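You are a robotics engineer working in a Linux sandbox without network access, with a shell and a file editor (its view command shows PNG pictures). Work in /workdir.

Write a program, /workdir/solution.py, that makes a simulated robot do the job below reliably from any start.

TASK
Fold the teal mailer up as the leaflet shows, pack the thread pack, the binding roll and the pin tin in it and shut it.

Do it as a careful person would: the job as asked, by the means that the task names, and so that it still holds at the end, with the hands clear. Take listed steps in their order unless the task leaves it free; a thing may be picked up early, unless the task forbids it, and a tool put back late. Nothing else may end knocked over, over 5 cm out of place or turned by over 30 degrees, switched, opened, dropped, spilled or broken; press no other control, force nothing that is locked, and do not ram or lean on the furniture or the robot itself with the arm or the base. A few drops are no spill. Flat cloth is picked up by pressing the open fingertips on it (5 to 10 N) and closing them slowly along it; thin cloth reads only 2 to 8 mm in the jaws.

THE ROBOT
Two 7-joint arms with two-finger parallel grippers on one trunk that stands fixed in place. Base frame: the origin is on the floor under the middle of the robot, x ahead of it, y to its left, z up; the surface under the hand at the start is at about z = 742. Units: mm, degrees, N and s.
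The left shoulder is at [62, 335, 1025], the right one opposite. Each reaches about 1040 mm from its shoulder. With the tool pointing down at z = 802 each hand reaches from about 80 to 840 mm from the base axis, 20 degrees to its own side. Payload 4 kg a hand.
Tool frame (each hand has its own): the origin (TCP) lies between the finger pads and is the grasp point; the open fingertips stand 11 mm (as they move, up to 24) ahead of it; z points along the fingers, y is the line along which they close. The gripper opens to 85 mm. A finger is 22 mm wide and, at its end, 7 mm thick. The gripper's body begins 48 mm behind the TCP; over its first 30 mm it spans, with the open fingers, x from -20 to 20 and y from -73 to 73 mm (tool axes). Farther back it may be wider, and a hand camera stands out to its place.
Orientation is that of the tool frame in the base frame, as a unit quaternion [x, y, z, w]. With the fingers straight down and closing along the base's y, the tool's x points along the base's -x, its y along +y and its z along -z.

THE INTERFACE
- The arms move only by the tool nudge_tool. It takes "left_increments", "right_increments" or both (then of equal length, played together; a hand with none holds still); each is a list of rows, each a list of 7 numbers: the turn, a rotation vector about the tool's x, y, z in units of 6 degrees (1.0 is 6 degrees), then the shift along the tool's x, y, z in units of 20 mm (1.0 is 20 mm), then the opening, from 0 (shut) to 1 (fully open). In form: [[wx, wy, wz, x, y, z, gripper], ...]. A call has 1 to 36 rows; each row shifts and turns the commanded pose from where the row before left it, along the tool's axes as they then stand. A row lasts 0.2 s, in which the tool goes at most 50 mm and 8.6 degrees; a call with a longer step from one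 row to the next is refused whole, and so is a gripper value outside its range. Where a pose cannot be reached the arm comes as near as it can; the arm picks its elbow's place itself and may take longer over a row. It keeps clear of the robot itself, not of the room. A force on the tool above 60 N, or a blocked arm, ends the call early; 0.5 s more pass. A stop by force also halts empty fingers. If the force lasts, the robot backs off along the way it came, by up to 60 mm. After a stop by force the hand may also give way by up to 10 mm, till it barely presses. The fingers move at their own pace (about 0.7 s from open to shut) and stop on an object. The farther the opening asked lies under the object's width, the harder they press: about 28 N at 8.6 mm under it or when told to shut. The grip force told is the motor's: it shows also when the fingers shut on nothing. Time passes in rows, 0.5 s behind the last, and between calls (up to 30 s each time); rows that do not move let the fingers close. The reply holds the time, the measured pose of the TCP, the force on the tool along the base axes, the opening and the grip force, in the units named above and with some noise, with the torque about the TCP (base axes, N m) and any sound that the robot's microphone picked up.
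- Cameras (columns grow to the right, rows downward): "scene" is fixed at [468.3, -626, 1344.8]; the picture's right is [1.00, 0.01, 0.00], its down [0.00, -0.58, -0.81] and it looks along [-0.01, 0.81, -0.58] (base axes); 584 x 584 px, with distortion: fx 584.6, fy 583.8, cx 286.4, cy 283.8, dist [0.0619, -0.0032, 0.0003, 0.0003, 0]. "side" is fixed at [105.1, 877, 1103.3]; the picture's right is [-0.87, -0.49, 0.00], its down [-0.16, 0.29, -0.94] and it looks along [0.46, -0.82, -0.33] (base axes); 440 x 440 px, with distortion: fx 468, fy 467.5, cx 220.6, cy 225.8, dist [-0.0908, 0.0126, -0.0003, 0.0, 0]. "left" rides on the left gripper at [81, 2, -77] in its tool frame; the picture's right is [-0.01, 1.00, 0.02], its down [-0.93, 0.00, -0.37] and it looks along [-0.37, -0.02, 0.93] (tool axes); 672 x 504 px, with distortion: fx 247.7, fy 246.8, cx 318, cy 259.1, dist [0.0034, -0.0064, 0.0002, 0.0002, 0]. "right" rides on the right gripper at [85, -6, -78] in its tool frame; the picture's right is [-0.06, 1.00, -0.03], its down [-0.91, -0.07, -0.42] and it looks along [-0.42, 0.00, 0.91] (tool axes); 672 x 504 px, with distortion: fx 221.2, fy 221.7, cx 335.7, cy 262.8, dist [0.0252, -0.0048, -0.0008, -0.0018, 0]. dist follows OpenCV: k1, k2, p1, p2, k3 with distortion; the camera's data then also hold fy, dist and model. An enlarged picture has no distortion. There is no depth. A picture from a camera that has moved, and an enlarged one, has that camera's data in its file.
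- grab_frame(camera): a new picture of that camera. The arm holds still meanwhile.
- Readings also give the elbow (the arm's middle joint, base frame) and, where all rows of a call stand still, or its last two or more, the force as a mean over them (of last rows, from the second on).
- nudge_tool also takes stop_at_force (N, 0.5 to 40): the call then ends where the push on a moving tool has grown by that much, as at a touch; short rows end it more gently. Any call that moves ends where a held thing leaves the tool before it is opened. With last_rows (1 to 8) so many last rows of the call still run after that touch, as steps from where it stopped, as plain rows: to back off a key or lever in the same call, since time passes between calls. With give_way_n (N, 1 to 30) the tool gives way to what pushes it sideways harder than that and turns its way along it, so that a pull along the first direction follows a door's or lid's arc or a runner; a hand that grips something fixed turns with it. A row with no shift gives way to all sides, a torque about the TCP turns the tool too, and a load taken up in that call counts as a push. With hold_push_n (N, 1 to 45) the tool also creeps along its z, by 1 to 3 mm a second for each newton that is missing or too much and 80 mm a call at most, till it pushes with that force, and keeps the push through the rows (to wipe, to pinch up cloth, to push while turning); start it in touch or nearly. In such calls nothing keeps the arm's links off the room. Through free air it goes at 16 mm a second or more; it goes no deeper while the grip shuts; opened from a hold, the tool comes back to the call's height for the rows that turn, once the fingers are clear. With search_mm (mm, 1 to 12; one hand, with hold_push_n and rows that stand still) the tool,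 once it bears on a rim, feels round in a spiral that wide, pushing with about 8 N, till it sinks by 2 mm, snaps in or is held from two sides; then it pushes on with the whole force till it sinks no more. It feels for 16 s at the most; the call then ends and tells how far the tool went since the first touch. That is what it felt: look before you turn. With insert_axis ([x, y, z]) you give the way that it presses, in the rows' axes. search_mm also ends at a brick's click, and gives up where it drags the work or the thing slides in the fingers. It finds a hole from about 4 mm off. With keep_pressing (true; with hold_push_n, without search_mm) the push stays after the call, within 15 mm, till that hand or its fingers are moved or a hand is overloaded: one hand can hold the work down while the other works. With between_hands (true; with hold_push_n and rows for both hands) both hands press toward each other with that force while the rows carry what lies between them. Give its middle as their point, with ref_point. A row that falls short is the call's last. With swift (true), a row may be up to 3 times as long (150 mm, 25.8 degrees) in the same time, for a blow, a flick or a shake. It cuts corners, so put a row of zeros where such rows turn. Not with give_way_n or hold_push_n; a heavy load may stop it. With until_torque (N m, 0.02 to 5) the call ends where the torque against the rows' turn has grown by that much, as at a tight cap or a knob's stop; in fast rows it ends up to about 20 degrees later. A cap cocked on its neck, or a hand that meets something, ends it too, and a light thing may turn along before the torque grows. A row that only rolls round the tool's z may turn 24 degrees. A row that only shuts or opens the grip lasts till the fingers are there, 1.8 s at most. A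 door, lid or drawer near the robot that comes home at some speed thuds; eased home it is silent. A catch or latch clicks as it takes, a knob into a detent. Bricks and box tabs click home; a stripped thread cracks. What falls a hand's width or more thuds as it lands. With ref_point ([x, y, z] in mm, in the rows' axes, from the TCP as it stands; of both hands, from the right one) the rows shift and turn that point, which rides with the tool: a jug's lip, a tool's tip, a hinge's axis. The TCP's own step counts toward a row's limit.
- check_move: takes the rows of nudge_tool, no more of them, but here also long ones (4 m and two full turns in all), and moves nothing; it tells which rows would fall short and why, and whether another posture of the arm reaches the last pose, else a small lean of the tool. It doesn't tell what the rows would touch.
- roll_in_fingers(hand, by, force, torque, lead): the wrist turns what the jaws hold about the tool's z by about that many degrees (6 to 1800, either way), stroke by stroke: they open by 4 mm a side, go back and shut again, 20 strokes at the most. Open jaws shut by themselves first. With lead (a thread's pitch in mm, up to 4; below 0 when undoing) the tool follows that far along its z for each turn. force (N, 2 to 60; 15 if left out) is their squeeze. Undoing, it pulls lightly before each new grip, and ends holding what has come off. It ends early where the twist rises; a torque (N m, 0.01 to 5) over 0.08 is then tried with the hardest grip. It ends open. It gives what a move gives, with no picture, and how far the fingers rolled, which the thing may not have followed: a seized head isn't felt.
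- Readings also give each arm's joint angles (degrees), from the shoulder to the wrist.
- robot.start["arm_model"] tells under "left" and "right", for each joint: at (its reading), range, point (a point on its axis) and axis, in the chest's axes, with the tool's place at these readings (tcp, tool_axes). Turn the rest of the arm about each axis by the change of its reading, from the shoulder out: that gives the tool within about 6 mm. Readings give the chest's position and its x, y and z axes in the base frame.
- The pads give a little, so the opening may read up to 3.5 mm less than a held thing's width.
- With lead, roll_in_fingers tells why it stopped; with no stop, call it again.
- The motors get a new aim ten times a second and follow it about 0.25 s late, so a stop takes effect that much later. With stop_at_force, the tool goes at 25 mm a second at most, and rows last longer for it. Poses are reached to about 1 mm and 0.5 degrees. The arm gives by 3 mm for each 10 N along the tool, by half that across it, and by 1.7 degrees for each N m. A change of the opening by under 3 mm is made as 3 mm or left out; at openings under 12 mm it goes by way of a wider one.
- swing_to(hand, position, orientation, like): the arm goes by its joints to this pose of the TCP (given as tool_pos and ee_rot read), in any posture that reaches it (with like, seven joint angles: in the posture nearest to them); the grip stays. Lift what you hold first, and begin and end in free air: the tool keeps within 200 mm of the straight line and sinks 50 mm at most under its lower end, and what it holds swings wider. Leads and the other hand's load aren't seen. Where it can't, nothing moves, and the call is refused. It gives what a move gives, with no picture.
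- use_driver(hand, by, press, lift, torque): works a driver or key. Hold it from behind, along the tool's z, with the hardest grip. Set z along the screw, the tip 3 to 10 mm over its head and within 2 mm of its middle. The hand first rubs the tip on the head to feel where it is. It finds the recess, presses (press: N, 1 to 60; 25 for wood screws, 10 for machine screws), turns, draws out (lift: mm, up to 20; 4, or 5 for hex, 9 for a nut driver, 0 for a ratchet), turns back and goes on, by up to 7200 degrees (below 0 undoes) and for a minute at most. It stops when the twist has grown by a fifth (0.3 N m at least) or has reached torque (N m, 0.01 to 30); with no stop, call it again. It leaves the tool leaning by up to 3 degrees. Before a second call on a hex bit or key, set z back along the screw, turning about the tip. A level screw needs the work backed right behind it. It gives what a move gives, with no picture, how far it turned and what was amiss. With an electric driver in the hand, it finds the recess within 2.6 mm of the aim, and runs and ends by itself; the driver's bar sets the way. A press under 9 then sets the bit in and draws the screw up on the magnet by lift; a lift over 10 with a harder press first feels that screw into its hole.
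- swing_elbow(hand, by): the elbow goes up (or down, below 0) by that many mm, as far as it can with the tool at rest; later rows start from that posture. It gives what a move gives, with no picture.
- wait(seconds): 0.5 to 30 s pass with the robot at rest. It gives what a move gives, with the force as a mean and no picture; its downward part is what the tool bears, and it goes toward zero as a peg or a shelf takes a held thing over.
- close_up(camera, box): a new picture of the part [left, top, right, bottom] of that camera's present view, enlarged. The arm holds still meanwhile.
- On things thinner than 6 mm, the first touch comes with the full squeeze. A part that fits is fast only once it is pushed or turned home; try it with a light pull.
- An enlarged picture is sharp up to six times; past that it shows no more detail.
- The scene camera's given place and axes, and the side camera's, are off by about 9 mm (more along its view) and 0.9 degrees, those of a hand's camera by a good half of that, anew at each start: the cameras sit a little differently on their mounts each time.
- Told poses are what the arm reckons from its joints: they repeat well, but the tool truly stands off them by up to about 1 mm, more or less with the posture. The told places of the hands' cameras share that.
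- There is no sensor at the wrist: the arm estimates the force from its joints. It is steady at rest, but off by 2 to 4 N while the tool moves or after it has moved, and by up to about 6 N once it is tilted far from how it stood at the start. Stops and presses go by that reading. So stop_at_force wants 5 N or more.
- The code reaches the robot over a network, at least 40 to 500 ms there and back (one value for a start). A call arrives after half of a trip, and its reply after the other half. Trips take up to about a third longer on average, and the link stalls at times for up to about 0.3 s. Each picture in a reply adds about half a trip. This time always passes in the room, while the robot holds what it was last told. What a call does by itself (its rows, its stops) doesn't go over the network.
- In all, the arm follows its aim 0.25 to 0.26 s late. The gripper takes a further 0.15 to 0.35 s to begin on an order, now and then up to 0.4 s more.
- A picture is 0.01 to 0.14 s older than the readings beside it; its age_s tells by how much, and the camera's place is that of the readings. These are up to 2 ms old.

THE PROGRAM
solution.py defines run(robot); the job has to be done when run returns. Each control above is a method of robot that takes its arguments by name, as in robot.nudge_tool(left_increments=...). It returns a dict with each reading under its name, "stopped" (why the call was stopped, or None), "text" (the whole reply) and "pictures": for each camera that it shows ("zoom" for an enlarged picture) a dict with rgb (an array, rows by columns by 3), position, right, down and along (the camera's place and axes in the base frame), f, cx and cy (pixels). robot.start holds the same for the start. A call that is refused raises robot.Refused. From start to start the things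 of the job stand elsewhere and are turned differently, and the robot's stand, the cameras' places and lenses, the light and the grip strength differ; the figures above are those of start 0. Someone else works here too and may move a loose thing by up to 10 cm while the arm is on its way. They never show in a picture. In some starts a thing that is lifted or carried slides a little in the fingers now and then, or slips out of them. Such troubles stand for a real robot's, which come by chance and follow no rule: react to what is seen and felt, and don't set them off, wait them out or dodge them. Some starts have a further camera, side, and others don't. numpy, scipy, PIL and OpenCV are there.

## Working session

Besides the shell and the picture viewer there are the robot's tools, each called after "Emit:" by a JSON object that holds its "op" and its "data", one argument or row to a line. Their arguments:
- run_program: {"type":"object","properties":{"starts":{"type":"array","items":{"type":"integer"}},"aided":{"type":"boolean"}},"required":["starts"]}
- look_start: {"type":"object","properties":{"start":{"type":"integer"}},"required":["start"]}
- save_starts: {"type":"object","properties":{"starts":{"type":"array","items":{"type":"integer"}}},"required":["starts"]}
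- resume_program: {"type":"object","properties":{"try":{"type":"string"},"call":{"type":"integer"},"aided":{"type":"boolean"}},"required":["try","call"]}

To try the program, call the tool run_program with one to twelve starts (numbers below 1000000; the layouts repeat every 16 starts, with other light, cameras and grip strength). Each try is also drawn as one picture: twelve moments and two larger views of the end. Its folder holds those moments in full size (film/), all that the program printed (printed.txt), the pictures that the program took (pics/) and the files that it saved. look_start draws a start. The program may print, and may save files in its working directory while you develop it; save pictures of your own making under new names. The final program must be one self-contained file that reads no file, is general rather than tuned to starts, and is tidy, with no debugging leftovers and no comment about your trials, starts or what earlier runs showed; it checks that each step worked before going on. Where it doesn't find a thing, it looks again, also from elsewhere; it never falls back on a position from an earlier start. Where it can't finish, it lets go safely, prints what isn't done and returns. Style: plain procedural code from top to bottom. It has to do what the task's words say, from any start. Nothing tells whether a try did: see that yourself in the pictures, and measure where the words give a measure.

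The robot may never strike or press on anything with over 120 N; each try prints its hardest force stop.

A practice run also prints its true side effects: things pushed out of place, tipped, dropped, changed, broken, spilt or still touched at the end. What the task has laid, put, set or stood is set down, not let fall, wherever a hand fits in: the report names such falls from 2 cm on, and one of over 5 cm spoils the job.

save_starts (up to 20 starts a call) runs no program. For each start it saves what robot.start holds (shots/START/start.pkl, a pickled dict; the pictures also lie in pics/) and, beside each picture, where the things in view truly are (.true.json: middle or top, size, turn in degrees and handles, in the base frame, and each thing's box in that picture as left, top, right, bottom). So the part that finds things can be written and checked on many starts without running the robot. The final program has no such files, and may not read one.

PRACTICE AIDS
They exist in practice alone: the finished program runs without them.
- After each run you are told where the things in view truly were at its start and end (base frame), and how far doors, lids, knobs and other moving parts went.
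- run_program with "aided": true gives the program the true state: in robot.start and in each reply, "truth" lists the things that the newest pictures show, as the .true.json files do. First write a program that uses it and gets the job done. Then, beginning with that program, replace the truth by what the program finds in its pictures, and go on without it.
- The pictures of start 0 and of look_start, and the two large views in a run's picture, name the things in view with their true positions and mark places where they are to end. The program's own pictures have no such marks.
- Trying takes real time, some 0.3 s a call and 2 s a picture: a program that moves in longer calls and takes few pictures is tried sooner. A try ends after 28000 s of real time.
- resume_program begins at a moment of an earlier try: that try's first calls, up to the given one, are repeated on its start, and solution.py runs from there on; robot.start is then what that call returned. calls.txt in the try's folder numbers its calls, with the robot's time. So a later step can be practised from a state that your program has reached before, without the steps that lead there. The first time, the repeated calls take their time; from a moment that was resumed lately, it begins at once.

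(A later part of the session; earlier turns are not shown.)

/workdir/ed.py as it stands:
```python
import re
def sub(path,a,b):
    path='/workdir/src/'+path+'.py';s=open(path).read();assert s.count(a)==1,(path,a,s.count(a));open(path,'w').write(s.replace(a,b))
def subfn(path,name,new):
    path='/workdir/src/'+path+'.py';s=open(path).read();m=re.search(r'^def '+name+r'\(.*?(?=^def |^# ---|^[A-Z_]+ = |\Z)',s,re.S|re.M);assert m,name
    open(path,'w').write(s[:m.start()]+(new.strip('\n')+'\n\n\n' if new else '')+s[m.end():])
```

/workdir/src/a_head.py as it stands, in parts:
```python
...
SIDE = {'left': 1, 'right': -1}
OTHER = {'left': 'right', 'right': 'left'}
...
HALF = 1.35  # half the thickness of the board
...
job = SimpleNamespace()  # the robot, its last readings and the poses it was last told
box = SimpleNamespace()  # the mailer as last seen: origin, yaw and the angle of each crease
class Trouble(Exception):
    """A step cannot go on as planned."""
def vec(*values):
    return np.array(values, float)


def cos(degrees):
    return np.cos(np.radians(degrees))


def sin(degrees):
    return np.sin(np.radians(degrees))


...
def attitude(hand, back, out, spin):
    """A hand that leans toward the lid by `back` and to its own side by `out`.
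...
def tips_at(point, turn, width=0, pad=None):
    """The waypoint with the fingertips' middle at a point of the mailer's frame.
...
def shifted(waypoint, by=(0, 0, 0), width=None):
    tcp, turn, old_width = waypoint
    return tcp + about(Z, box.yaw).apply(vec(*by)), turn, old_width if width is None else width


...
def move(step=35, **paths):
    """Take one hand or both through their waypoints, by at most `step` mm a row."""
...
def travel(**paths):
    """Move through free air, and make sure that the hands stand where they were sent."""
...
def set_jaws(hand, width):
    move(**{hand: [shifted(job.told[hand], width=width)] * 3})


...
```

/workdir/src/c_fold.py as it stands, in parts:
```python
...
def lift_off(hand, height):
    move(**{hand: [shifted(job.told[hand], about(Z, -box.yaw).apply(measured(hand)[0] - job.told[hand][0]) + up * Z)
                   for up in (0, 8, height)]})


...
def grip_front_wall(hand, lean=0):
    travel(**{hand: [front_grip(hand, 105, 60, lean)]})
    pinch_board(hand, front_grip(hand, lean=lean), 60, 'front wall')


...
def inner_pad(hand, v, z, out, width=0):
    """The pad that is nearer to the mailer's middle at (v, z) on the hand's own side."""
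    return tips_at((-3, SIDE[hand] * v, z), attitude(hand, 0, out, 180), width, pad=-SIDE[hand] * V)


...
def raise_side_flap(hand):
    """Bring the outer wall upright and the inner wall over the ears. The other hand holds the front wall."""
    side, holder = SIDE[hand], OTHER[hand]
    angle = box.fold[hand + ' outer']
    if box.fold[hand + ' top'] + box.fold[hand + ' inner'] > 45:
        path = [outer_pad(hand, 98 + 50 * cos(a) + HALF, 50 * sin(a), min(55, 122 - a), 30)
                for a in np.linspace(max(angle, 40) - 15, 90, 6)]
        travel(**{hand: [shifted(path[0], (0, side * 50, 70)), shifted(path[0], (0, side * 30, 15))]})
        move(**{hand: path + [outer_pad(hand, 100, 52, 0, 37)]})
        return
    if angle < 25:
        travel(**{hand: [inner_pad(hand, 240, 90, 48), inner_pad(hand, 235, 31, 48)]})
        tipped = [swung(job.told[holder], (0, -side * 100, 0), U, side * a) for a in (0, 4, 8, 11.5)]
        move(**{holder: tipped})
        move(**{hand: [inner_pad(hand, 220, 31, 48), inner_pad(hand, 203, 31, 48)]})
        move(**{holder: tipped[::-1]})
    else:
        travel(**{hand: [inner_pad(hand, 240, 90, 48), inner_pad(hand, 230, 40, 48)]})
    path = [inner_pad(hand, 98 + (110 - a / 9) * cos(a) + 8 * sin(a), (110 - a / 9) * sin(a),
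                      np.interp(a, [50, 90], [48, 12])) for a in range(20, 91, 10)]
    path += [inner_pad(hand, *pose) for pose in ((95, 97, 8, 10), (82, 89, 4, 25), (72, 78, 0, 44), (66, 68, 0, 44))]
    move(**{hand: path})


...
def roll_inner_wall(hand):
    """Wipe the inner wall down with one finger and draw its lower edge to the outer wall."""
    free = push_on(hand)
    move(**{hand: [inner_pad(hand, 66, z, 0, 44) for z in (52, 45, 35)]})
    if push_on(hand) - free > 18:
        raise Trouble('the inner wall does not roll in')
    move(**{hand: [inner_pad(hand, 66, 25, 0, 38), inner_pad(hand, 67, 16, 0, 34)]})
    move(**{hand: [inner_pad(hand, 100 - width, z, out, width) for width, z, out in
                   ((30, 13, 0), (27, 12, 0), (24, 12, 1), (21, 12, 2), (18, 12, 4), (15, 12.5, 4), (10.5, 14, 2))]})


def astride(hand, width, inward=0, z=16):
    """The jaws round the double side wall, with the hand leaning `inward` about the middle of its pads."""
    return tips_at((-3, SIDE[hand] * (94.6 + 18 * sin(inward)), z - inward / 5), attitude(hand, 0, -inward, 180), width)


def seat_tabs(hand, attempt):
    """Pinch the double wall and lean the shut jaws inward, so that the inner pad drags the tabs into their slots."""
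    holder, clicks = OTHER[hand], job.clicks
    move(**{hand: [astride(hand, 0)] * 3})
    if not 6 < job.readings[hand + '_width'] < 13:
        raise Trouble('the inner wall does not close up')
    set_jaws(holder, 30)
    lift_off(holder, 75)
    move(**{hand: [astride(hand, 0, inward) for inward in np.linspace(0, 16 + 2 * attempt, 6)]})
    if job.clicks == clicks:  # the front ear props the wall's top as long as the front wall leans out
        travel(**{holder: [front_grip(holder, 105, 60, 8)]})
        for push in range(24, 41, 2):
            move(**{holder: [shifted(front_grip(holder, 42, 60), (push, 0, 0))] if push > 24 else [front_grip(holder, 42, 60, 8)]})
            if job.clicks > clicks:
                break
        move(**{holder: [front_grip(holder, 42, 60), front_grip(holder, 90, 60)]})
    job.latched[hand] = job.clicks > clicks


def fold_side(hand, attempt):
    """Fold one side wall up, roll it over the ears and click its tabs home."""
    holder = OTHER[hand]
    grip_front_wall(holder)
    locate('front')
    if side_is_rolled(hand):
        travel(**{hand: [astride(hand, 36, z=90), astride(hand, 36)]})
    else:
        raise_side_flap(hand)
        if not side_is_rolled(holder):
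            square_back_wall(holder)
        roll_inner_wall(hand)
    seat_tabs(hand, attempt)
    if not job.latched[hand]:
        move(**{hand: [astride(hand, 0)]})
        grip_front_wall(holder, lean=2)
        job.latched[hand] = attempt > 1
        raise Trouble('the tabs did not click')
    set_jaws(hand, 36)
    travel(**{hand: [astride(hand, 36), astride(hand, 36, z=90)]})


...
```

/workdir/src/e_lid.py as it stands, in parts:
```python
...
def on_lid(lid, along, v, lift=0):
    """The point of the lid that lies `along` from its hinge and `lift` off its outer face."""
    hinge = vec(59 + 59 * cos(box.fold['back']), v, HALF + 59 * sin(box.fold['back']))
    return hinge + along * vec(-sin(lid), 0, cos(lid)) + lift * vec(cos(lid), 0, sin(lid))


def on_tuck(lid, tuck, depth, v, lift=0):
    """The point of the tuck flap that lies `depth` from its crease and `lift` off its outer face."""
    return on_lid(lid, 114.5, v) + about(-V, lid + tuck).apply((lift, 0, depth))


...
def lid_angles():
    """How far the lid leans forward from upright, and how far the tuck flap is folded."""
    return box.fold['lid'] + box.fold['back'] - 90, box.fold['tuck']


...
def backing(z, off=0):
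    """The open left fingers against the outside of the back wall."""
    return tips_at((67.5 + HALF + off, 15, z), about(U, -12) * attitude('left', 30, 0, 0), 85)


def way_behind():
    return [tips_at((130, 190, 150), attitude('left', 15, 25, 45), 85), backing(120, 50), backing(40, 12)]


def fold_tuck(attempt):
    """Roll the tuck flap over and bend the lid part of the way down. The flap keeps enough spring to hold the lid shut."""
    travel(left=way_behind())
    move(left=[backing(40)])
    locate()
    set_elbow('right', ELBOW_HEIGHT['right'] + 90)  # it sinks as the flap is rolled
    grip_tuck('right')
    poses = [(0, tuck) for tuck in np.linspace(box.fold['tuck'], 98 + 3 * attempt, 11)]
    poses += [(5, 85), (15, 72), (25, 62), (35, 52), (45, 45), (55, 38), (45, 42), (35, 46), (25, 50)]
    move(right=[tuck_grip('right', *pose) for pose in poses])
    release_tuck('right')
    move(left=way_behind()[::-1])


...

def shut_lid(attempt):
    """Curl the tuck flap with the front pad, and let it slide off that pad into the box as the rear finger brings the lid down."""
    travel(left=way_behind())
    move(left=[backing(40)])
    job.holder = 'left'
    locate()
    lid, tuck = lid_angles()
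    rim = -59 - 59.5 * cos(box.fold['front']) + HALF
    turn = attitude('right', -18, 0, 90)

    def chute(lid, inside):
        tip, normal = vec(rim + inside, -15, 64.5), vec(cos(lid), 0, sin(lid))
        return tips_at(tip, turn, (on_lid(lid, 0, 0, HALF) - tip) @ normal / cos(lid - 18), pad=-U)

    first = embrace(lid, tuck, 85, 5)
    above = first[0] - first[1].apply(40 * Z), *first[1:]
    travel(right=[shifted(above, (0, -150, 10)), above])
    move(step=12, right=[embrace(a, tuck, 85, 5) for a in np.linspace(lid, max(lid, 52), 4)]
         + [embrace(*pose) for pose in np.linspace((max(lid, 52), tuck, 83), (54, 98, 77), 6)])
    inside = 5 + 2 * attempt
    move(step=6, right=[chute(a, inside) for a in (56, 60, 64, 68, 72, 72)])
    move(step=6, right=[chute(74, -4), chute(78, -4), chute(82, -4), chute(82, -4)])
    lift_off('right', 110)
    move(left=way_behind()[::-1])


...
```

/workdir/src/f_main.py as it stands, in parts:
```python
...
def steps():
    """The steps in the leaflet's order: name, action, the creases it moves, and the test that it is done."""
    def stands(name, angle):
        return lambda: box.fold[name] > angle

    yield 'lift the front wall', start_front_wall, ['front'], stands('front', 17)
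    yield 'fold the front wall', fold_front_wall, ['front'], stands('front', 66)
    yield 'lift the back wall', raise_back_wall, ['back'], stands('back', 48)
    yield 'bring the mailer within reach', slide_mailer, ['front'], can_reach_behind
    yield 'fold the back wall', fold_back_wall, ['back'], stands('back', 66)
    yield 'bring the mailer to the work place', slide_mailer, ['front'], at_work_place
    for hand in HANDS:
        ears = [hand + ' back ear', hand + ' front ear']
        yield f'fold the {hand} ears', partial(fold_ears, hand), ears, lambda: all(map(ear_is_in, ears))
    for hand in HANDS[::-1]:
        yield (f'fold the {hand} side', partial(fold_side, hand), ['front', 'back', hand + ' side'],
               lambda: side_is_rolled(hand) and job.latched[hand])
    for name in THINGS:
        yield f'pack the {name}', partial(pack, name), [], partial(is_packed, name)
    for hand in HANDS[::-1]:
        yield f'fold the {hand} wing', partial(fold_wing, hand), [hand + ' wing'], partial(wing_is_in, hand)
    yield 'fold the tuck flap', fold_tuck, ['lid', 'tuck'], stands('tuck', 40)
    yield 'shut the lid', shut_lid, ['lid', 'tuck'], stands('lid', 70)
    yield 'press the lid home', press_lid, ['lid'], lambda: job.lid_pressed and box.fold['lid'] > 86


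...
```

```bash
cd /workdir && sed -n 1,52p sim.py | cut -c1-260; sed -n 76,175p sim.py | cut -c1-240
```

```text
"""own rough physics model of mailer + two floating grippers, same API subset as the robot"""
import mujoco,numpy as np,cv2,os,sys,glob
from scipy.spatial.transform import Rotation as Rot
from scipy.spatial import ConvexHull
T=2.7
def rect(a,b,c,d): return [(a,c),(b,c),(b,d),(a,d)]
def panels():
    P={'':(None,None,None,rect(-59,59,-98,98),0)}
    P['front wall']=('',(-59,0),(0,1),rect(-118.5,-59,-95,95),190)
    P['back wall']=('',(59,0),(0,-1),rect(59,118,-95,95),190)
    P['lid']=('back wall',(118,0),(0,-1),rect(118,232.5,-87,87),174)
    arc=[(263.5+22*np.sin(a),61+22*np.cos(a)) for a in np.radians([0,30,60,90])]
    P['tuck flap']=('lid',(232.5,0),(0,-1),[(232.5,-83),(232.5,83)]+arc+[(u,-v) for u,v in arc[::-1]],166)
    for s,n in((1,'left '),(-1,'right ')):
        m=lambda q:[(u,s*v) for u,v in q]
        ear=[(61.5,94.6),(61.5,147),(65,150),(100,150),(114,125),(115.5,94.6)]
        P[n+'front ear']=('front wall',(-88,s*94.6),(s,0),m([(-u,v) for u,v in ear]),54)
        P[n+'back ear']=('back wall',(88,s*94.6),(s,0),m(ear),54)
        P[n+'outer wall']=('',(0,s*98),(s,0),m([(-59,98),(59,98),(60.3,106),(60.3,157),(-60.3,157),(-60.3,106)]),118)
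        P[n+'wall top']=(n+'outer wall',(0,s*157),(s,0),m(rect(-56,56,157,163.8)),112)
        P[n+'inner wall']=(n+'wall top',(0,s*163.8),(s,0),m([(-56,163.8),(56,163.8),(53.5,221),(-53.5,221)]),112)
        P[n+'lid wing']=('lid',(172,s*87),(s,0),m([(120.5,87),(122,95),(128,106),(140,119),(160,133),(185,140),(208,138),(225.5,87)]),105)
    return P
def prism(poly,x0,x1): return [(x,y,z) for y,z in poly for x in(x0,x1)]
def ring(r,z,rx=None): return [((rx or r)*np.cos(a),r*np.sin(a),z) for a in np.radians(np.arange(0,360,22.5))]
def bar(a,b,r): return [(p[0]+r*np.cos(t),p[1]+r*np.sin(t)) for p in(a,b) for t in np.radians(np.arange(0,360,45))]
def box(c,h,ry=0): return (Rot.from_euler('y',ry,degrees=True).apply([(i*h[0],j*h[1],k*h[2]) for i in(-1,1) for j in(-1,1) for k in(-1,1)])+c).tolist()
FIXED={'palm':prism([(-38,-78),(-16,-64),(16,-64),(38,-78),(38,-95),(-38,-95)],-28,28)+ring(38,-125),'wrist':ring(40,-122)+ring(47,-140)+ring(47,-310),
 'cam':box((88,0,-94),(13,13,15),-22),'arm':box((60,0,-108),(24,6,4),-25),'lump':box((-47,0,-122),(11,15,22)),'vis':box((66,0,-156),(20,45,15))}
def finger_parts():  # name:(origin y,z, verts rel. origin) at the open state
    return {'link':((13.2,-77.5),prism(bar((0,0),(37,44),5.5),-19.5,19.5)),
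     'pad':((50.2,-33.5),prism(rect(-7.7,-0.7,7,44.5),-11,11)),
     'fol':((50.2,-33.5),prism([(-1,35),(2.5,35),(6.5,24),(6.5,0),(-1,0)],-8,8)),
     'fol2':((50.2,-33.5),prism(bar((0,0),(18,-6.5),6),-13.5,13.5)),
     'drv':((30.6,-83.5),prism(bar((0,0),(31.5,-3.8),6),-12,12)),
     'cpl':((62.1,-87.3),prism(bar((0,0),(6.1,47.3),5.5),-6,6))}
def hand_meshes(w):
    out=[np.array(v,float) for v in FIXED.values()];F=finger_parts()
    ph=np.arctan2(37,44)-np.arcsin((37-(85-w)/2)/57.5)
    rot=lambda v,a:Rot.from_rotvec([a,0,0]).apply(v)
    J=rot([0,37,44],ph)+[0,13.2,-77.5];D=rot([0,31.5,-3.8],ph)+[0,30.6,-83.5];d=J+[0,18,-6.5]-D
    q=[rot(F['link'][1],ph)+[0,13.2,-77.5],F['pad'][1]+J,F['fol'][1]+J,F['fol2'][1]+J,rot(F['drv'][1],ph)+[0,30.6,-83.5],rot(F['cpl'][1],np.arctan2(6.1,47.3)-np.arctan2(d[1],d[2]))+D]
    return out+q+[x*[1,-1,1] for x in q]
f3=lambda v:' '.join(f'{x/1000:.6f}' for x in np.ravel(v))
class Refused(Exception):pass
class Sim:
    Refused=Refused
    def __init__(s,c=(437,127,734),yaw=0,k=0.13/190,yl=1.0,ratio=0.62,mu=0.35,state=None,items=False):
        s.P=panels();s.yl=yl;s.ratio=ratio;assets=[];s.shots=[]
        def mesh(n,v): assets.append(f'<mesh name="{n}" vertex="{f3(v)}"/>');return n
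        def body(n,org):
            par,piv,ax,poly,L=s.P[n];piv=np.array(piv or(0,0),float);nm=n or 'base'
        s.J=[n for n in s.P if n];s.qa=np.array([m.joint(n).qposadr[0] for n in s.J]);s.locked=set();s.ty=np.array([k*s.P[n][4] for n in s.J]);s.pm=np.zeros(len(s.J));s.ji=[m.joint(n).id for n in s.J]
        s.cmd={'left':[np.array([480,250,1030.]),Rot.from_quat([0,1,0,0]),1],'right':[np.array([480,-200,1030.]),Rot.from_quat([0,1,0,0]),1]}
        s.F={h:np.zeros(3) for h in s.cmd};s.hit={}
        for h in s.cmd:s.put(h)
        if state:
            d.qpos[:len(state['q'])]=state['q'];m.qpos_spring[s.qa]=state['sp'];s.cmd={h:list(v) for h,v in state['cmd'].items()};d.time=state['t'];s.pm=state['pm'];plastic(m.qpos_spring[s.qa],d.qpos[s.qa],s)
            for n in state['lock']:s.lock(n)
        mujoco.mj_forward(m,d);s.start=s.reply()
    def state(s): return dict(q=s.d.qpos.copy(),sp=s.m.qpos_spring[s.qa].copy(),cmd={h:list(v) for h,v in s.cmd.items()},lock=set(s.locked),t=s.d.time,pm=s.pm.copy())
    def lock(s,n):
        s.locked.add(n)
        for p in('outer wall','wall top','inner wall'):
            j=s.m.joint(n+p);s.m.jnt_range[j.id]=np.radians([89,91]);s.m.jnt_solref[j.id]=[.004,1]
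    def put(s,h):
        a=s.m.joint(h).qposadr[0];s.d.qpos[a:a+3]=s.cmd[h][0]/1000;s.d.qpos[a+3:a+7]=np.roll(s.cmd[h][1].as_quat(),1)
    def run(s,new,dt):
        m,d=s.m,s.d;n=int(dt/0.002);e=np.zeros(3);H=[]
        for i,h in enumerate(s.cmd):
            a=s.cmd[h];b=new.get(h,a);t=np.arange(1,n+1)[:,None]/n
            H.append((h,i,m.joint(h).qposadr[0],m.joint(h).dofadr[0],(a[0]+(b[0]-a[0])*t)/1000,np.roll((a[1]*Rot.from_rotvec(t*(a[1].inv()*b[1]).as_rotvec())).as_quat(),1,1).copy(),np.arctan2(37,44)-np.arcsin((37-42.5*(1-(a[2]+(b[2]-a[2])*t
            m.dof_damping[H[-1][3]:H[-1][3]+6]=[110]*3+[1.6]*3
        for k in range(n):
            for h,i,qa,da,p,q,g in H:
                s.F[h]=d.qfrc_applied[da:da+3]=2100*(p[k]-d.qpos[qa:qa+3]);mujoco.mju_subQuat(e,q[k],d.qpos[qa+3:qa+7]);d.qfrc_applied[da+3:da+6]=30*e;d.ctrl[i]=g[k]
            mujoco.mj_step(m,d)
            if k%5==0:
                q=d.qpos[s.qa];m.qpos_spring[s.qa]=plastic(m.qpos_spring[s.qa],q,s)
            if k%25==0:
                for nn in('left ','right '):
                    if nn not in s.locked:
                        b=d.body(nn+'inner wall');sg=1 if nn=='left ' else -1
                        X=(b.xpos+b.xmat.reshape(3,3)@[0,sg*.057,0]-d.body('base').xpos)@d.body('base').xmat.reshape(3,3)*1000
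                        if abs(sg*X[1]-91)<2 and X[2]<4:s.lock(nn);s.sound.append('heard: click')
                f=np.zeros(6)
                for i in range(d.ncon):
                    c=d.contact[i];a,b=m.geom(c.geom1).name,m.geom(c.geom2).name
                    if (a=='table' and '_' not in b) or (('pad' in a)!=('pad' in b) and ('_' in a)!=('_' in b)):continue
                    mujoco.mj_contactForce(m,d,i,f)
                    if f[0]>(0.5 if '_' in a+b else 3):s.hit[a,b]=max(s.hit.get((a,b),0),f[0])
        s.cmd.update(new)
    sound=[]
    def reply(s):
        d=s.d;r={'clock':d.time,'stopped':None,'pictures':{}}
        for h in s.cmd:
            b=d.body(h);r[h+'_tool_pos']=list(b.xpos*1000);r[h+'_ee_rot']=list(np.roll(b.xquat,-1));r[h+'_contact_force']=list(-s.F[h]);r[h+'_joint angles']=[0]*7;r[h+'_elbow']=[0,0,1160 if h=='left' else 1240];r[h+'_finger_force']=abs(d.ac
            r[h+'_width']=85-2*(37-57.5*np.sin(np.arctan2(37,44)-d.joint(h+'1a').qpos[0]))
        b=d.body('base');M=b.xmat.reshape(3,3)
        r['truth']=[dict(name='teal mailer',centre=list(b.xpos*1000),yaw=np.degrees(np.arctan2(M[1,0],M[0,0]))-90,tilt=np.degrees(np.arccos(min(1,M[2,2]))),foot_top_z=[s.c[2]])]+[dict(name='teal mailer '+n,now=np.degrees(d.joint(n).qpos[0])
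        r['text']='\n'.join(['clock']+s.sound+[f'{a}/{b} {f:.0f}' for (a,b),f in s.hit.items()]);s.hit={};s.sound=[]
        return r
    def nudge_tool(s,**kw):
        rows={h:kw[h+'_increments'] for h in s.cmd if h+'_increments' in kw}
        for i in range(len(next(iter(rows.values())))):
            s.run({h:[s.cmd[h][0]+s.cmd[h][1].apply(np.array(r[i][3:6])*20),s.cmd[h][1]*Rot.from_rotvec(np.radians(np.array(r[i][:3])*6)),r[i][6]] for h,r in rows.items()},0.2)
            if s.every and i%s.every==s.every-1:s.snap()
        s.run({},0.5);return s.reply()
    every=0
    def wait(s,seconds): s.run({},min(seconds,0.5));return s.reply()
    def swing_to(s,hand,position,orientation,like=None):
        s.cmd[hand][:2]=[np.array(position),Rot.from_quat(orientation)];s.put(hand);return s.wait(0.2)
    def swing_elbow(s,**k):return s.reply()
    view=(200,30)
    def snap(s,view=None,sz=400,span=420):
        az,el=np.radians(view or s.view);az+=np.radians(s.yaw);e=np.array([np.cos(az)*np.cos(el),np.sin(az)*np.cos(el),np.sin(el)]);r=np.array([-np.sin(az),np.cos(az),0]);dn=np.cross(r,e);B=np.c_[r,dn,e]
        im=np.full((sz,sz,3),(170,200,220),np.uint8);Z=np.full((sz,sz),-1e9);m,d=s.m,s.d;yy,xx=np.mgrid[:sz,:sz];ID=np.zeros((sz,sz),int)
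        for g in range(1,m.ngeom):
            k=m.geom_dataid[g];v=m.mesh_vert[m.mesh_vertadr[k]:][:m.mesh_vertnum[k]]@d.geom_xmat[g].reshape(3,3).T+d.geom_xpos[g]
            v=(v*1000-s.c-[0,0,70])@B*sz/span+[sz/2,sz/2,0];hl=ConvexHull(v)
            for t,q in zip(hl.simplices,hl.equations):
                if q[2]<0.02:continue
                a=np.clip(v[t,:2].min(0).astype(int),0,sz);b=np.clip(v[t,:2].max(0).astype(int)+2,0,sz)
                if (b<=a).any():continue
                sl=np.s_[a[1]:b[1],a[0]:b[0]];mk=np.zeros(Z[sl].shape,np.uint8);cv2.fillConvexPoly(mk,np.round((v[t,:2]-a)*16).astype(np.int32),1,shift=4)
                z=np.minimum(-(q[0]*xx[sl]+q[1]*yy[sl]+q[3])/q[2],v[t,2].max());mk=(mk>0)&(z>Z[sl]);Z[sl][mk]=z[mk];ID[sl][mk]=g
                im[sl][mk]=np.clip(m.geom_rgba[g,2::-1]*255*(0.85+0.45*(q[:3]@[.45,-.75,.45])),0,255)
        im[(ID!=np.roll(ID,1,0))|(ID!=np.roll(ID,1,1))]//=2
        cv2.putText(im,f'{d.time:.1f}',(3,14),0,.5,(0,0,255));s.shots.append(im)
    def save(s,cols=4):
        ims=s.shots
        if not ims:return
        cols=min(cols,len(ims));ims=ims+[ims[0]*0]*(-len(ims)%cols);cv2.imwrite('/workdir/pics/a.jpg',np.vstack([np.hstack(ims[i:i+cols]) for i in range(0,len(ims),cols)]))
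RANGE=(-0.5,3.1,3.1)
def plastic(rest,q,s):
    s.pm=np.maximum(s.pm,abs(rest));e=np.minimum(np.radians(17)+0.8*s.pm,np.radians(70))*s.yl
    s.m.jnt_stiffness[s.ji]=s.ty/e
    return np.clip(rest,q-e,q+e/2)
```

```bash
cd /workdir && python3 - <<'E'
from ed import *
subfn('c_fold','seat_tabs','''
def seat_tabs(hand, attempt):
    """Pinch the double wall and lean the shut jaws inward, so that the inner pad drags the tabs into their slots."""
    holder = OTHER[hand]

    def before_front(push, z=48):
        return tips_at((-59 - HALF + push, SIDE[holder] * 55, z), attitude(holder, 0, 30, 90), 40, pad=-U)

    move(**{hand: [astride(hand, 0)] * 3})
    if not 6 < job.readings[hand + '_width'] < 13:
        raise Trouble('the inner wall does not close up')
    set_jaws(holder, 30)
    lift_off(holder, 70)
    travel(**{holder: [before_front(-20, 90)]})
    move(**{hand: [astride(hand, 0, inward) for inward in np.linspace(0, 18 + 2 * attempt, 6)]})
    for push in (-20, -6, -4, -2, 0, 2, 4, 6, 8):  # a front wall that leans out props the wall's top with its ear
        if not job.clicks:
            move(**{holder: [before_front(push)]})
    move(**{holder: [shifted(job.told[holder], -12 * U), before_front(-20, 90)]})
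''')
sub('c_fold',"""    holder = OTHER[hand]
    grip_front_wall(holder)
""","""    holder, job.clicks = OTHER[hand], 0
    grip_front_wall(holder)
""")
sub('c_fold',"""    if not job.latched[hand]:
        move""","""    job.latched[hand] = job.clicks > 0 or attempt > 1
    if not job.clicks:
        move""")
sub('c_fold',"""        job.latched[hand] = attempt > 1
""","")
E
./loc2 nJ 'do("right side","left side");save("nK")' 2>&1 | cut -c1-200 | tail -40;  ./loc2 nK 'do("right wing","tuck");save("nO")' 2>&1 | cut -c1-200| tail -4;  ./loc2 nO 'r.every=6;r.view=(270,8);do("shut","press")' 2>&1 | cut -c1-200| tail -30
```

```text
pinch_board t372 r[-59,-62,36] f[0,0,0] w2 | F=90
seat_tabs t377 l[-3,95,16] f[0,1,-0] w8 | lt=91
   ! ['left front ear/left outer wall 12', 'left front ear/left inner wall 12', 'left back ear/left inner wall 12', 'left back ear/left outer wall 11', 'left outer wall/left_folb1 8', 'left back ear/l
   ! ['left front ear/left outer wall 10', 'left front ear/left inner wall 10', 'left back ear/left outer wall 9', 'left back ear/left inner wall 10', 'left outer wall/left_folb1 7']
   ! ['left front ear/left outer wall 10', 'left front ear/left inner wall 9', 'left back ear/left outer wall 9', 'left back ear/left inner wall 11', 'left outer wall/left_folb1 7']
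   ! ['left front ear/left outer wall 10', 'left front ear/left inner wall 9', 'left back ear/left outer wall 9', 'left back ear/left inner wall 10', 'left outer wall/left_folb1 7']
   ! ['left front ear/left outer wall 10', 'left front ear/left inner wall 9', 'left back ear/left outer wall 9', 'left back ear/left inner wall 10', 'left outer wall/left_folb1 7']
   ! ['left front ear/left outer wall 10', 'left front ear/left inner wall 10', 'left back ear/left outer wall 9', 'left back ear/left inner wall 11', 'left outer wall/left_folb1 7']
   ! ['left front ear/left outer wall 9', 'left front ear/left inner wall 10', 'left back ear/left outer wall 9', 'left back ear/left inner wall 11', 'left outer wall/left_folb1 8']
   ! ['left front ear/left outer wall 10', 'left front ear/left inner wall 10', 'left back ear/left outer wall 9', 'left back ear/left inner wall 11', 'left outer wall/left_folb1 9']
seat_tabs t388 r[-38,-55,48] f[-3,-1,0] w40 | x=433
   ! ['left front ear/left outer wall 11', 'left front ear/left inner wall 10', 'left back ear/left outer wall 10', 'left back ear/left inner wall 11', 'left outer wall/left_folb1 8']
   ! ['left front ear/left outer wall 11', 'left front ear/left inner wall 9', 'left back ear/left outer wall 10', 'left back ear/left inner wall 10', 'left outer wall/left_folb1 8']
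   ! ['left front ear/left outer wall 10', 'left front ear/left inner wall 11', 'left back ear/left outer wall 12', 'left back ear/left inner wall 12', 'left outer wall/left_folb1 8']
   ! ['left front ear/left outer wall 8', 'left front ear/left inner wall 9', 'left back ear/left outer wall 9', 'left back ear/left inner wall 9', 'left outer wall/left_folb1 7']
   ! ['left back ear/left inner wall 3']
pinch_board t394 r[-60,-62,36] f[0,0,0] w2 | F=88
>> Trying again: the tabs did not click
let_go t395 l[-3,95,16] f[0,0,0] w20 | lt=89
== fold_side left 2 call 152
pinch_board t406 r[-59,-62,36] f[0,0,-0] w2 | F=90
seat_tabs t410 l[-3,95,16] f[0,1,-0] w9 | lt=91
set_jaws t412 r[-59,-62,37] f[0,0,0] w30 | y=220
   ! ['left front ear/left outer wall 11', 'left front ear/left inner wall 12', 'left back ear/left inner wall 12', 'left back ear/left outer wall 11', 'left outer wall/left_folb1 7']
seat_tabs t416 l[-3,101,15] f[-0,1,9] w21 |
   ! ['left front ear/left outer wall 9', 'left front ear/left inner wall 10', 'left back ear/left outer wall 9', 'left back ear/left inner wall 11', 'left outer wall/left_folb1 7']
   ! ['left front ear/left outer wall 10', 'left front ear/left inner wall 10', 'left back ear/left outer wall 9', 'left back ear/left inner wall 11', 'left outer wall/left_folb1 7']
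   ! ['left front ear/left outer wall 9', 'left front ear/left inner wall 10', 'left back ear/left outer wall 9', 'left back ear/left inner wall 11', 'left outer wall/left_folb1 7']
   ! ['left front ear/left outer wall 10', 'left front ear/left inner wall 9', 'left back ear/left outer wall 9', 'left back ear/left inner wall 11', 'left outer wall/left_folb1 7']
   ! ['left front ear/left outer wall 10', 'left front ear/left inner wall 10', 'left back ear/left outer wall 9', 'left back ear/left inner wall 11', 'left outer wall/left_folb1 7']
   ! ['left front ear/left outer wall 10', 'left front ear/left inner wall 10', 'left back ear/left outer wall 9', 'left back ear/left inner wall 10', 'left outer wall/left_folb1 8', 'left outer wall/
   ! ['left front ear/left outer wall 11', 'left front ear/left inner wall 11', 'left back ear/left outer wall 10', 'left back ear/left inner wall 12', 'left outer wall/left_link1 1', 'left outer wall
   ! ['left front ear/left outer wall 10', 'left front ear/left inner wall 11', 'left back ear/left outer wall 11', 'left back ear/left inner wall 13', 'left outer wall/left_folb1 8']
   ! ['left front ear/left outer wall 12', 'left front ear/left inner wall 9', 'left back ear/left outer wall 8', 'left back ear/left inner wall 11', 'left outer wall/left_folb1 8']
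   ! ['left front ear/left outer wall 10', 'left front ear/left inner wall 9', 'left back ear/left outer wall 9', 'left back ear/left inner wall 10', 'left outer wall/left_folb1 8']
   ! ['left front ear/left outer wall 9', 'left front ear/left inner wall 9', 'left back ear/left outer wall 6', 'left back ear/left inner wall 10', 'left outer wall/left_folb1 7']
   ! ['left front ear/left inner wall 4', 'left back ear/left inner wall 3']
pinch_board t427 r[-60,-62,36] f[0,0,0] w2 | F=88
>> Trying again: the tabs did not click
let_go t428 l[-3,95,16] f[0,0,0] w20 | lt=89
set_jaws t464 r[84,-56,212] f[0,0,0] w34 | tilt=0
== fold_tuck 0 call 22
fold_tuck t472 l[69,15,40] f[0,0,-0] w85 | x=429
fold_tuck t482 r[-20,-55,174] f[-0,0,0] w2 | B=91 lid=24 tuck=50 x=433
== shut_lid 0 call 2
travel t494 l[81,15,40] f[0,0,0] w85 | F=88 B=91 lid=24 tuck=50 lfe=89 lbe=89 lo=89 lt=89 li=89 lw=95 rfe=89 rbe=89 ro=89 rt=89 ri=89 rw=96 x=433 y=215 yaw=11
shut_lid t502 r[-22,-15,89] f[-5,-1,14] w78 | lid=50 tuck=86
   ! ['base/left back ear 3', 'base/right back ear 3']
shut_lid t503 r[-29,-15,75] f[-0,-0,3] w55 | lid=65 tuck=120 x=422 y=212
shut_lid t505 r[-48,-15,77] f[0,-1,14] w39 | lid=68 tuck=131 x=406 y=208
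lift_off t507 r[-49,-15,186] f[0,0,0] w32 | lid=37 tuck=74 x=409
== shut_lid 1 call 11
shut_lid t523 r[-21,-15,85] f[-2,-0,6] w77 | lid=51 tuck=95
shut_lid t524 r[-27,-15,74] f[1,-0,3] w54 | lid=65 tuck=122 x=398
shut_lid t526 r[-49,-15,78] f[-2,-1,16] w39 | tuck=132 x=380 y=203
lift_off t528 r[-50,-15,187] f[0,0,0] w33 | lid=36 tuck=75
== shut_lid 2 call 20
shut_lid t544 r[-21,-15,85] f[-2,-0,6] w77 | lid=51 tuck=95
shut_lid t545 r[-26,-15,74] f[1,-0,3] w53 | lid=65 tuck=125 x=371 y=200
shut_lid t547 r[-48,-15,77] f[1,-1,14] w40 | lid=68 tuck=131 x=353 y=197
lift_off t549 r[-48,-15,186] f[0,0,0] w33 | lid=37 tuck=75 x=356
== shut_lid 3 call 29
shut_lid t565 r[-21,-15,85] f[-2,-0,5] w77 | lid=51 tuck=95
shut_lid t567 r[-24,-15,74] f[1,-0,3] w52 | lid=65 tuck=127 x=346
shut_lid t568 r[-48,-15,78] f[1,-1,15] w40 | lid=67 tuck=132 x=328 y=191
lift_off t570 r[-48,-15,186] f[0,0,0] w33 | lid=34 tuck=75
>> TROUBLE it did not hold after 4 tries
```

View /workdir/pics/a.jpg

```text
read_image /workdir/pics/a.jpg failed: ret.returncode=1, ret.stderr=b'convert: the picture is 1600x4400 pixels; each side may be at most 4096\n'
```

```bash
cd /workdir && sed -i 's/if (a==.table. and ._. not in b) or/if ("ear" in a+b and "wall" in a+b and "_" not in a+b) or (a=="table" and "_" not in b) or/' sim.py; ./loc2 nO 'r.every=5;r.view=(270,8);_s=r.snap;r.snap=lambda:_s(span=300,sz=300) if r.d.time>497 and len(r.shots)<10 else 0;shut_lid(0);r.save(5);r.shots=[]' 2>&1 | cut -c1-200| tail -30; ./loc2 nJ 'fold_side("right",0)' 2>&1 | cut -c1-160 | head -30
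```

```text
travel t494 l[81,15,40] f[0,0,0] w85 | F=88 B=91 lid=24 tuck=50 lfe=89 lbe=89 lo=89 lt=89 li=89 lw=95 rfe=89 rbe=89 ro=89 rt=89 ri=89 rw=96 x=433 y=215 yaw=11
shut_lid t502 r[-22,-15,89] f[-5,-1,14] w78 | lid=50 tuck=86
   ! ['base/left back ear 3', 'base/right back ear 3']
shut_lid t503 r[-29,-15,75] f[-0,-0,3] w55 | lid=65 tuck=120 x=422 y=212
shut_lid t505 r[-48,-15,77] f[0,-1,14] w39 | lid=68 tuck=131 x=406 y=208
lift_off t507 r[-49,-15,186] f[0,0,0] w32 | lid=37 tuck=74 x=409
travel t235 l[-59,62,106] f[0,0,0] w60 | F=88 B=87 lfe=89 lbe=89 lo=89 lt=89 li=89 lw=3 rfe=89 rbe=89 ro=89 rt=89 ri=89 x=432 y=221 yaw=11
seat_tabs t242 r[-3,-95,16] f[0,-1,-0] w9 | rt=91
   ! ['right outer wall/right_folb-1 7']
   ! ['right outer wall/right_folb-1 7']
   ! ['right outer wall/right_folb-1 7']
   ! ['right outer wall/right_folb-1 6']
   ! ['right outer wall/right_folb-1 6']
   ! ['right outer wall/right_folb-1 6']
   ! ['right outer wall/right_folb-1 8']
seat_tabs t251 l[-40,55,48] f[-3,0,0] w40 | B=85
   ! ['right outer wall/right_folb-1 8']
   ! ['right outer wall/right_folb-1 8']
seat_tabs t253 l[-36,55,48] f[-4,0,0] w40 | x=435
   ! ['right outer wall/right_folb-1 8']
seat_tabs t254 l[-35,55,48] f[-5,1,0] w40 | F=91
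   ! ['right outer wall/right_folb-1 8']
seat_tabs t255 l[-60,55,90] f[0,0,0] w40 | x=433
   ! ['right outer wall/right_folb-1 6']
pinch_board t259 l[-60,62,36] f[0,0,0] w2 | F=88
>> TROUBLE the tabs did not click
```

View /workdir/pics/a.jpg

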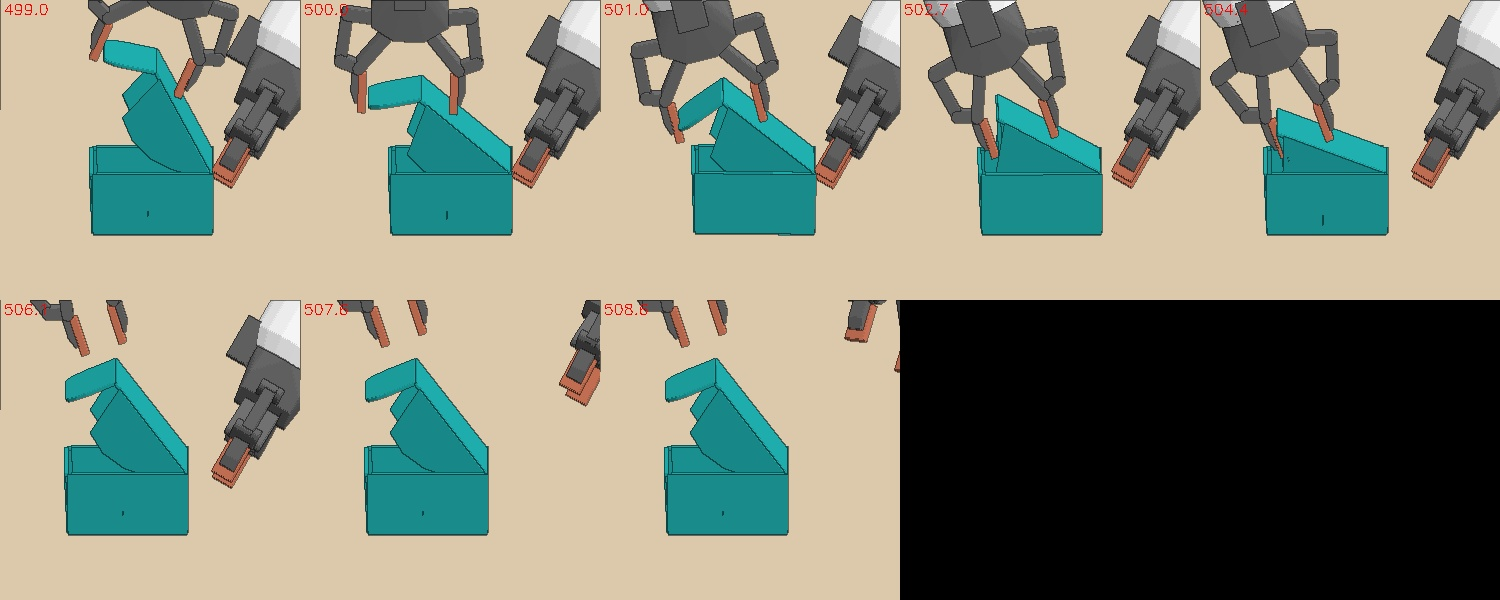

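```bash
cd /workdir && python3 - <<'E'
from ed import *
subfn('e_lid','embrace','''
def curling(lid, tuck, off=0):
    """The waypoint with the front pad `off` the tuck flap's edge and the rear fingertip just clear of the lid."""
    overlap = 11
    slope = np.arccos((53 * sin(tuck) + 6) / np.hypot(85 - off, overlap)) - np.arctan2(overlap, 85 - off)
    turn = attitude('right', np.degrees(slope) - lid, 0, 90)
    return tips_at(on_tuck(lid, tuck, 53 + off, -22) + turn.apply(overlap * Z), turn, 85, pad=-U)


def tucking(lid, inside):
    """The waypoint with the rear fingertip on the lid and the front one over the front wall, `inside` of it."""
    front = vec(-59 - 59.5 * cos(box.fold['front']) + HALF + inside, -22, 64.5)
    span = on_lid(lid, 44, -22, HALF) - front
    turn = attitude('right', -np.degrees(np.arctan2(span[2], span[0])), 0, 90)
    return tips_at(front, turn, min(85, np.linalg.norm(span)), pad=-U)
''')
subfn('e_lid','shut_lid','''
def shut_lid(attempt):
    """Curl the tuck flap with the front pad, and let it slide off that pad into the box as the rear finger lowers the lid."""
    back_the_box()
    lid, tuck = lid_angles()
    first = curling(lid, tuck, 4)
    above = first[0] - first[1].apply(40 * Z), *first[1:]
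    travel(right=[shifted(above, (0, -150, 10)), above])
    move(step=12, right=[first] + [curling(lid, a) for a in np.linspace(tuck, 106, 8)]
         + [curling(a, 106) for a in np.linspace(lid, 54, 5)])
    move(step=6, right=[tucking(a, 7 + 2 * attempt) for a in range(52, 75, 2)])
    move(step=6, right=[tucking(a, -3) for a in (75, 78, 81, 84, 87)])
    lift_off('right', 110)
    move(left=way_behind()[::-1])
''')
sub('e_lid','''    travel(left=way_behind())
    move(left=[backing(40)])
    locate()
    set_elbow''','''    back_the_box()
    set_elbow''')
sub('e_lid','def fold_tuck(','''def back_the_box():
    travel(left=way_behind())
    move(left=[backing(40)])
    job.holder = 'left'
    locate()


def fold_tuck(''')
E
for mu in 0.35 1.0; do P="mu=$mu" ./loc2 nO 'r.every=5;r.view=(270,8);_s=r.snap;r.snap=lambda:_s(span=300,sz=300) if r.d.time>497 and len(r.shots)<10 else 0;shut_lid(0);r.save(5);locate();press_lid(0);r.shots=[]' 2>&1 | cut -c1-200| tail -12; done; ./loc2 nH 'fold_side("right",0)' 2>&1 | cut -c1-160 | head -30
```

```text
shut_lid t502 r[-9,-22,78] f[-0,-0,2] w85 | lid=45 tuck=96
   ! ['tuck flap/right_link-1 2', 'tuck flap/right_folb-1 14', 'base/left back ear 3', 'base/right back ear 3']
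shut_lid t505 r[-15,-23,80] f[6,-2,22] w71 | lid=34 tuck=108 x=413 y=210
   ! ['tuck flap/right_folb-1 10', 'tuck flap/right_palm 8', 'lid/right_palm 5']
shut_lid t507 r[-22,-23,79] f[3,-3,31] w78 | lid=32 x=405 y=208
   ! ['lid/right_palm 5', 'tuck flap/right_palm 8', 'tuck flap/right_folb-1 8']
lift_off t508 r[-23,-23,189] f[0,0,0] w77 | lid=24 tuck=55 x=416 y=210
travel t512 r[-42,-0,80] f[-0,-0,1] w-0 | lid=79 tuck=58 x=428 y=222
   ! ['front wall/tuck flap 5']
press_lid t514 r[-43,-0,65] f[-1,-0,9] w-0 | F=91 lid=87 tuck=41
   ! ['front wall/tuck flap 5']
lift_off t515 r[-43,-0,115] f[-0,0,0] w-0 | lid=59 tuck=45
shut_lid t502 r[-9,-22,78] f[-1,-0,2] w85 | lid=45 tuck=96
   ! ['base/left back ear 6', 'base/right back ear 6']
shut_lid t505 r[-10,-23,84] f[16,-2,29] w73 | lid=37 tuck=108 x=425 y=212
   ! ['base/left back ear 6', 'base/right back ear 6']
shut_lid t507 r[-18,-24,85] f[12,-4,38] w84 | tuck=99 x=422 yaw=13
   ! ['base/left back ear 5', 'base/right back ear 5']
lift_off t508 r[-19,-24,192] f[0,0,0] w77 | lid=21 tuck=57 x=415 y=208
   ! ['front wall/tuck flap 23']
travel t512 r[-36,-3,102] f[11,-6,47] w11 | F=82 B=84 lid=73 tuck=84 y=213
   ! ['front wall/tuck flap 26']
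travel t513 r[-48,2,58] f[-0,-1,2] w-0 | lid=98 tuck=80 y=216
press_lid t515 r[-42,1,60] f[0,0,0] w-0 | F=84
travel t163 l[-59,62,106] f[0,0,0] w60 | F=88 B=74 lfe=96 lbe=98 lw=8 rfe=96 rbe=98 x=430 y=220 yaw=11
raise_side_f t169 l[-59,70,43] f[-0,-0,-0] w2 | lo=9 y=223 tilt=10
   ! ['right inner wall/right_fol1 1']
   ! ['right inner wall/right_fol1 2']
raise_side_f t171 l[-59,62,36] f[-0,1,0] w2 | lo=1 ro=16 rt=10 ri=9 y=220 tilt=0
   ! ['right inner wall/right_fol1 1']
raise_side_f t175 r[-3,-89,69] f[-0,-1,2] w44 | rbe=100 ro=91 rt=62 ri=19
pinch_board t181 l[24,95,24] f[-0,0,0] w2 | lbe=91 ro=87 rt=68 x=432
square_back_ t183 l[19,95,15] f[-0,-0,-0] w2 | B=90 rbe=97 ro=80 rt=75 ri=17 x=435 yaw=14
roll_inner_w t184 r[-5,-90,58] f[-4,-4,48] w45 | lw=6 rfe=88 rbe=89 ro=74 rt=95 ri=14
>> TROUBLE the inner wall does not roll in
```

```bash
cd /workdir && python3 - <<'E'
from ed import *
subfn('e_lid','curling','')
sub('e_lid','def fold_tuck(','''def curling(lid, tuck, off=0):
    """The waypoint with the front pad `off` the tuck flap's edge and the rear fingertip just clear of the lid."""
    overlap = 8
    slope = np.arccos((53 * sin(tuck) + 4.5) / np.hypot(85 - off, overlap)) - np.arctan2(overlap, 85 - off)
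    turn = attitude('right', np.degrees(slope) - lid, 0, 90)
    return tips_at(on_tuck(lid, tuck, 53 + off, -22) + turn.apply(overlap * Z), turn, 85, pad=-U)


def come_over_lid(waypoint):
    above = waypoint[0] - waypoint[1].apply(40 * Z), *waypoint[1:]
    travel(right=[shifted(above, (0, -150, 10)), above])


def fold_tuck(''')
subfn('e_lid','tucking','''
def curl_tuck(attempt):
    """Push on the tuck flap's edge to fold it farther. It keeps enough spring to hold the lid shut."""
    back_the_box()
    lid, tuck = lid_angles()
    come_over_lid(curling(lid, tuck, 4))
    path = [curling(lid, tuck, 4)] + [curling(lid, a) for a in np.linspace(tuck, 116 + 4 * attempt, 9)]
    move(step=15, right=path)
    move(right=path[::-1] + [shifted(path[0], 60 * Z)])
    move(left=way_behind()[::-1])


def spanning(front, lid):
    """The waypoint with the front fingertip at a point and the rear one on the lid."""
    span = on_lid(lid, 60, front[1], HALF + 0.5) - front
    turn = attitude('right', -np.degrees(np.arctan2(span[2], span[0])), 0, 90)
    return tips_at(front, turn, min(85, np.linalg.norm(span)), pad=-U)
''')
subfn('e_lid','shut_lid','''
def shut_lid(attempt):
    """Steer the tuck flap in behind the front wall with one finger while the other finger brings the lid down."""
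    back_the_box()
    lid, tuck = lid_angles()
    poses = [(lid - 3, tuck - 3)] + [(max(a, min(lid, 54)), max(b + 2 * attempt, tuck)) for a, b in (
        (34, 58), (42, 65), (48, 73), (52, 82), (55, 95), (56, 108), (62, 110), (68, 108))]
    path = [spanning(on_tuck(a, b, 38, -22, HALF), a) for a, b in poses]
    come_over_lid(path[0])
    move(step=12, right=path)
    move(step=6, right=[spanning(vec(-63, -22, 65), a) for a in (70, 73, 77, 81, 85, 88)])
    lift_off('right', 110)
    move(left=way_behind()[::-1])
''')
sub('e_lid','"""Roll the tuck flap over and bend the lid part of the way down. The flap keeps enough spring to hold the lid shut."""','"""Roll the tuck flap over and bend the lid part of the way down."""')
sub('f_main',"""    yield 'fold the tuck flap', fold_tuck, ['lid', 'tuck'], stands('tuck', 40)
""","""    yield 'fold the tuck flap', fold_tuck, ['lid', 'tuck'], stands('tuck', 36)
    yield 'crease the tuck flap', curl_tuck, ['lid', 'tuck'], stands('tuck', 53)
""")
sub('c_fold',"(72, 78, 0, 44), (66, 68, 0, 44)","(72, 78, 0, 44), (66, 68, 0, 54)")
sub('c_fold',"[inner_pad(hand, 66, z, 0, 44) for z in (52, 45, 35)]","[inner_pad(hand, 66, z, 0, width) for z, width in ((53, 54), (50, 48), (45, 43), (35, 43))]")
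E
for mu in 0.35 1.0; do P="mu=$mu" ./loc2 nO 'do("crease","press")' 2>&1 | cut -c1-200| head -22; done; ./loc2 nH 'fold_side("right",0)' 2>&1 | cut -c1-160 | head -30
```

```text
== curl_tuck 0 call 2
travel t494 l[81,15,40] f[0,0,0] w85 | F=88 B=91 lid=24 tuck=50 lfe=89 lbe=89 lo=89 lt=89 li=89 lw=95 rfe=89 rbe=89 ro=89 rt=89 ri=89 rw=96 x=433 y=215 yaw=11
curl_tuck t501 r[12,-22,101] f[-2,-0,1] w85 | tuck=114
curl_tuck t504 r[-10,-22,214] f[0,0,0] w85 | tuck=62
== shut_lid 0 call 9
travel t517 r[36,-28,174] f[-3,-15,-2] w82 |
travel t518 r[37,-24,174] f[-2,-20,-1] w82 | x=431
travel t519 r[38,-23,175] f[-1,-21,-1] w82 |
shut_lid t522 r[-24,-23,76] f[-2,0,1] w59 | lid=66 tuck=107 x=433 y=211 yaw=14
shut_lid t524 r[-31,-24,66] f[-1,1,2] w62 | F=84 lid=85 tuck=92
== press_lid 0 call 20
press_lid t535 r[-42,0,62] f[-1,0,1] w-0 | lid=89 tuck=90
press_lid t536 r[-42,0,58] f[-1,0,6] w-0 | lid=91
== curl_tuck 0 call 2
travel t494 l[81,15,40] f[0,0,0] w85 | F=88 B=91 lid=24 tuck=50 lfe=89 lbe=89 lo=89 lt=89 li=89 lw=95 rfe=89 rbe=89 ro=89 rt=89 ri=89 rw=96 x=433 y=215 yaw=11
curl_tuck t501 r[12,-22,101] f[-2,-0,1] w85 | tuck=115
curl_tuck t504 r[-10,-22,214] f[0,0,0] w85 | tuck=62
== shut_lid 0 call 9
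travel t517 r[36,-28,174] f[-3,-15,-1] w82 |
travel t518 r[37,-24,175] f[-1,-20,-1] w82 | x=431
travel t519 r[37,-23,175] f[-0,-21,1] w82 |
shut_lid t522 r[-24,-23,76] f[-2,1,1] w59 | lid=67 tuck=107 x=433 yaw=13
shut_lid t524 r[-31,-24,67] f[0,1,5] w62 | F=84 lid=84 tuck=93
== press_lid 0 call 20
press_lid t535 r[-42,0,62] f[-1,0,2] w0 | lid=89 tuck=90
press_lid t536 r[-42,0,58] f[-1,0,6] w-0 | lid=91 tuck=88
travel t163 l[-59,62,106] f[0,0,0] w60 | F=88 B=74 lfe=96 lbe=98 lw=8 rfe=96 rbe=98 x=430 y=220 yaw=11
raise_side_f t169 l[-59,70,43] f[-0,-0,-0] w2 | lo=9 y=223 tilt=10
   ! ['right inner wall/right_fol1 1']
   ! ['right inner wall/right_fol1 2']
raise_side_f t171 l[-59,62,36] f[-0,1,0] w2 | lo=1 ro=16 rt=10 ri=9 y=220 tilt=0
   ! ['right inner wall/right_fol1 1']
raise_side_f t175 r[-3,-93,69] f[-0,-1,2] w54 | rbe=100 ro=91 rt=62 ri=20
pinch_board t181 l[24,95,24] f[-0,0,-0] w2 | lbe=91 ro=87 rt=68 ri=18 x=432
square_back_ t183 l[19,95,14] f[0,0,-0] w2 | B=90 lbe=88 lw=6 rbe=97 ro=80 rt=76 x=436 yaw=14
   ! ['left lid wing/left_lump 1']
roll_inner_w t184 r[-3,-87,36] f[0,1,2] w43 | rfe=92 rbe=93 ro=88 rt=96 ri=34 x=439 y=217
roll_inner_w t185 r[-3,-85,17] f[-1,-3,3] w34 | ro=91 rt=107 ri=43 y=220
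   ! ['heard: click', 'base/right inner wall 4']
roll_inner_w t187 r[-4,-96,14] f[-1,-2,-0] w11 | rfe=89 rbe=89 rt=90 ri=89 x=436
   ! ['base/left back ear 4']
set_jaws t189 l[19,95,15] f[0,0,0] w30 | x=442 y=223 yaw=11
lift_off t191 l[19,95,85] f[0,0,0] w30 | B=88
   ! ['right outer wall/right_link-1 10', 'right outer wall/right_folb-1 4']
   ! ['right outer wall/right_link-1 10', 'right outer wall/right_folb-1 4']
   ! ['right outer wall/right_link-1 10', 'right outer wall/right_folb-1 4']
set_jaws t197 r[-3,-100,13] f[0,0,0] w36 | B=86
```

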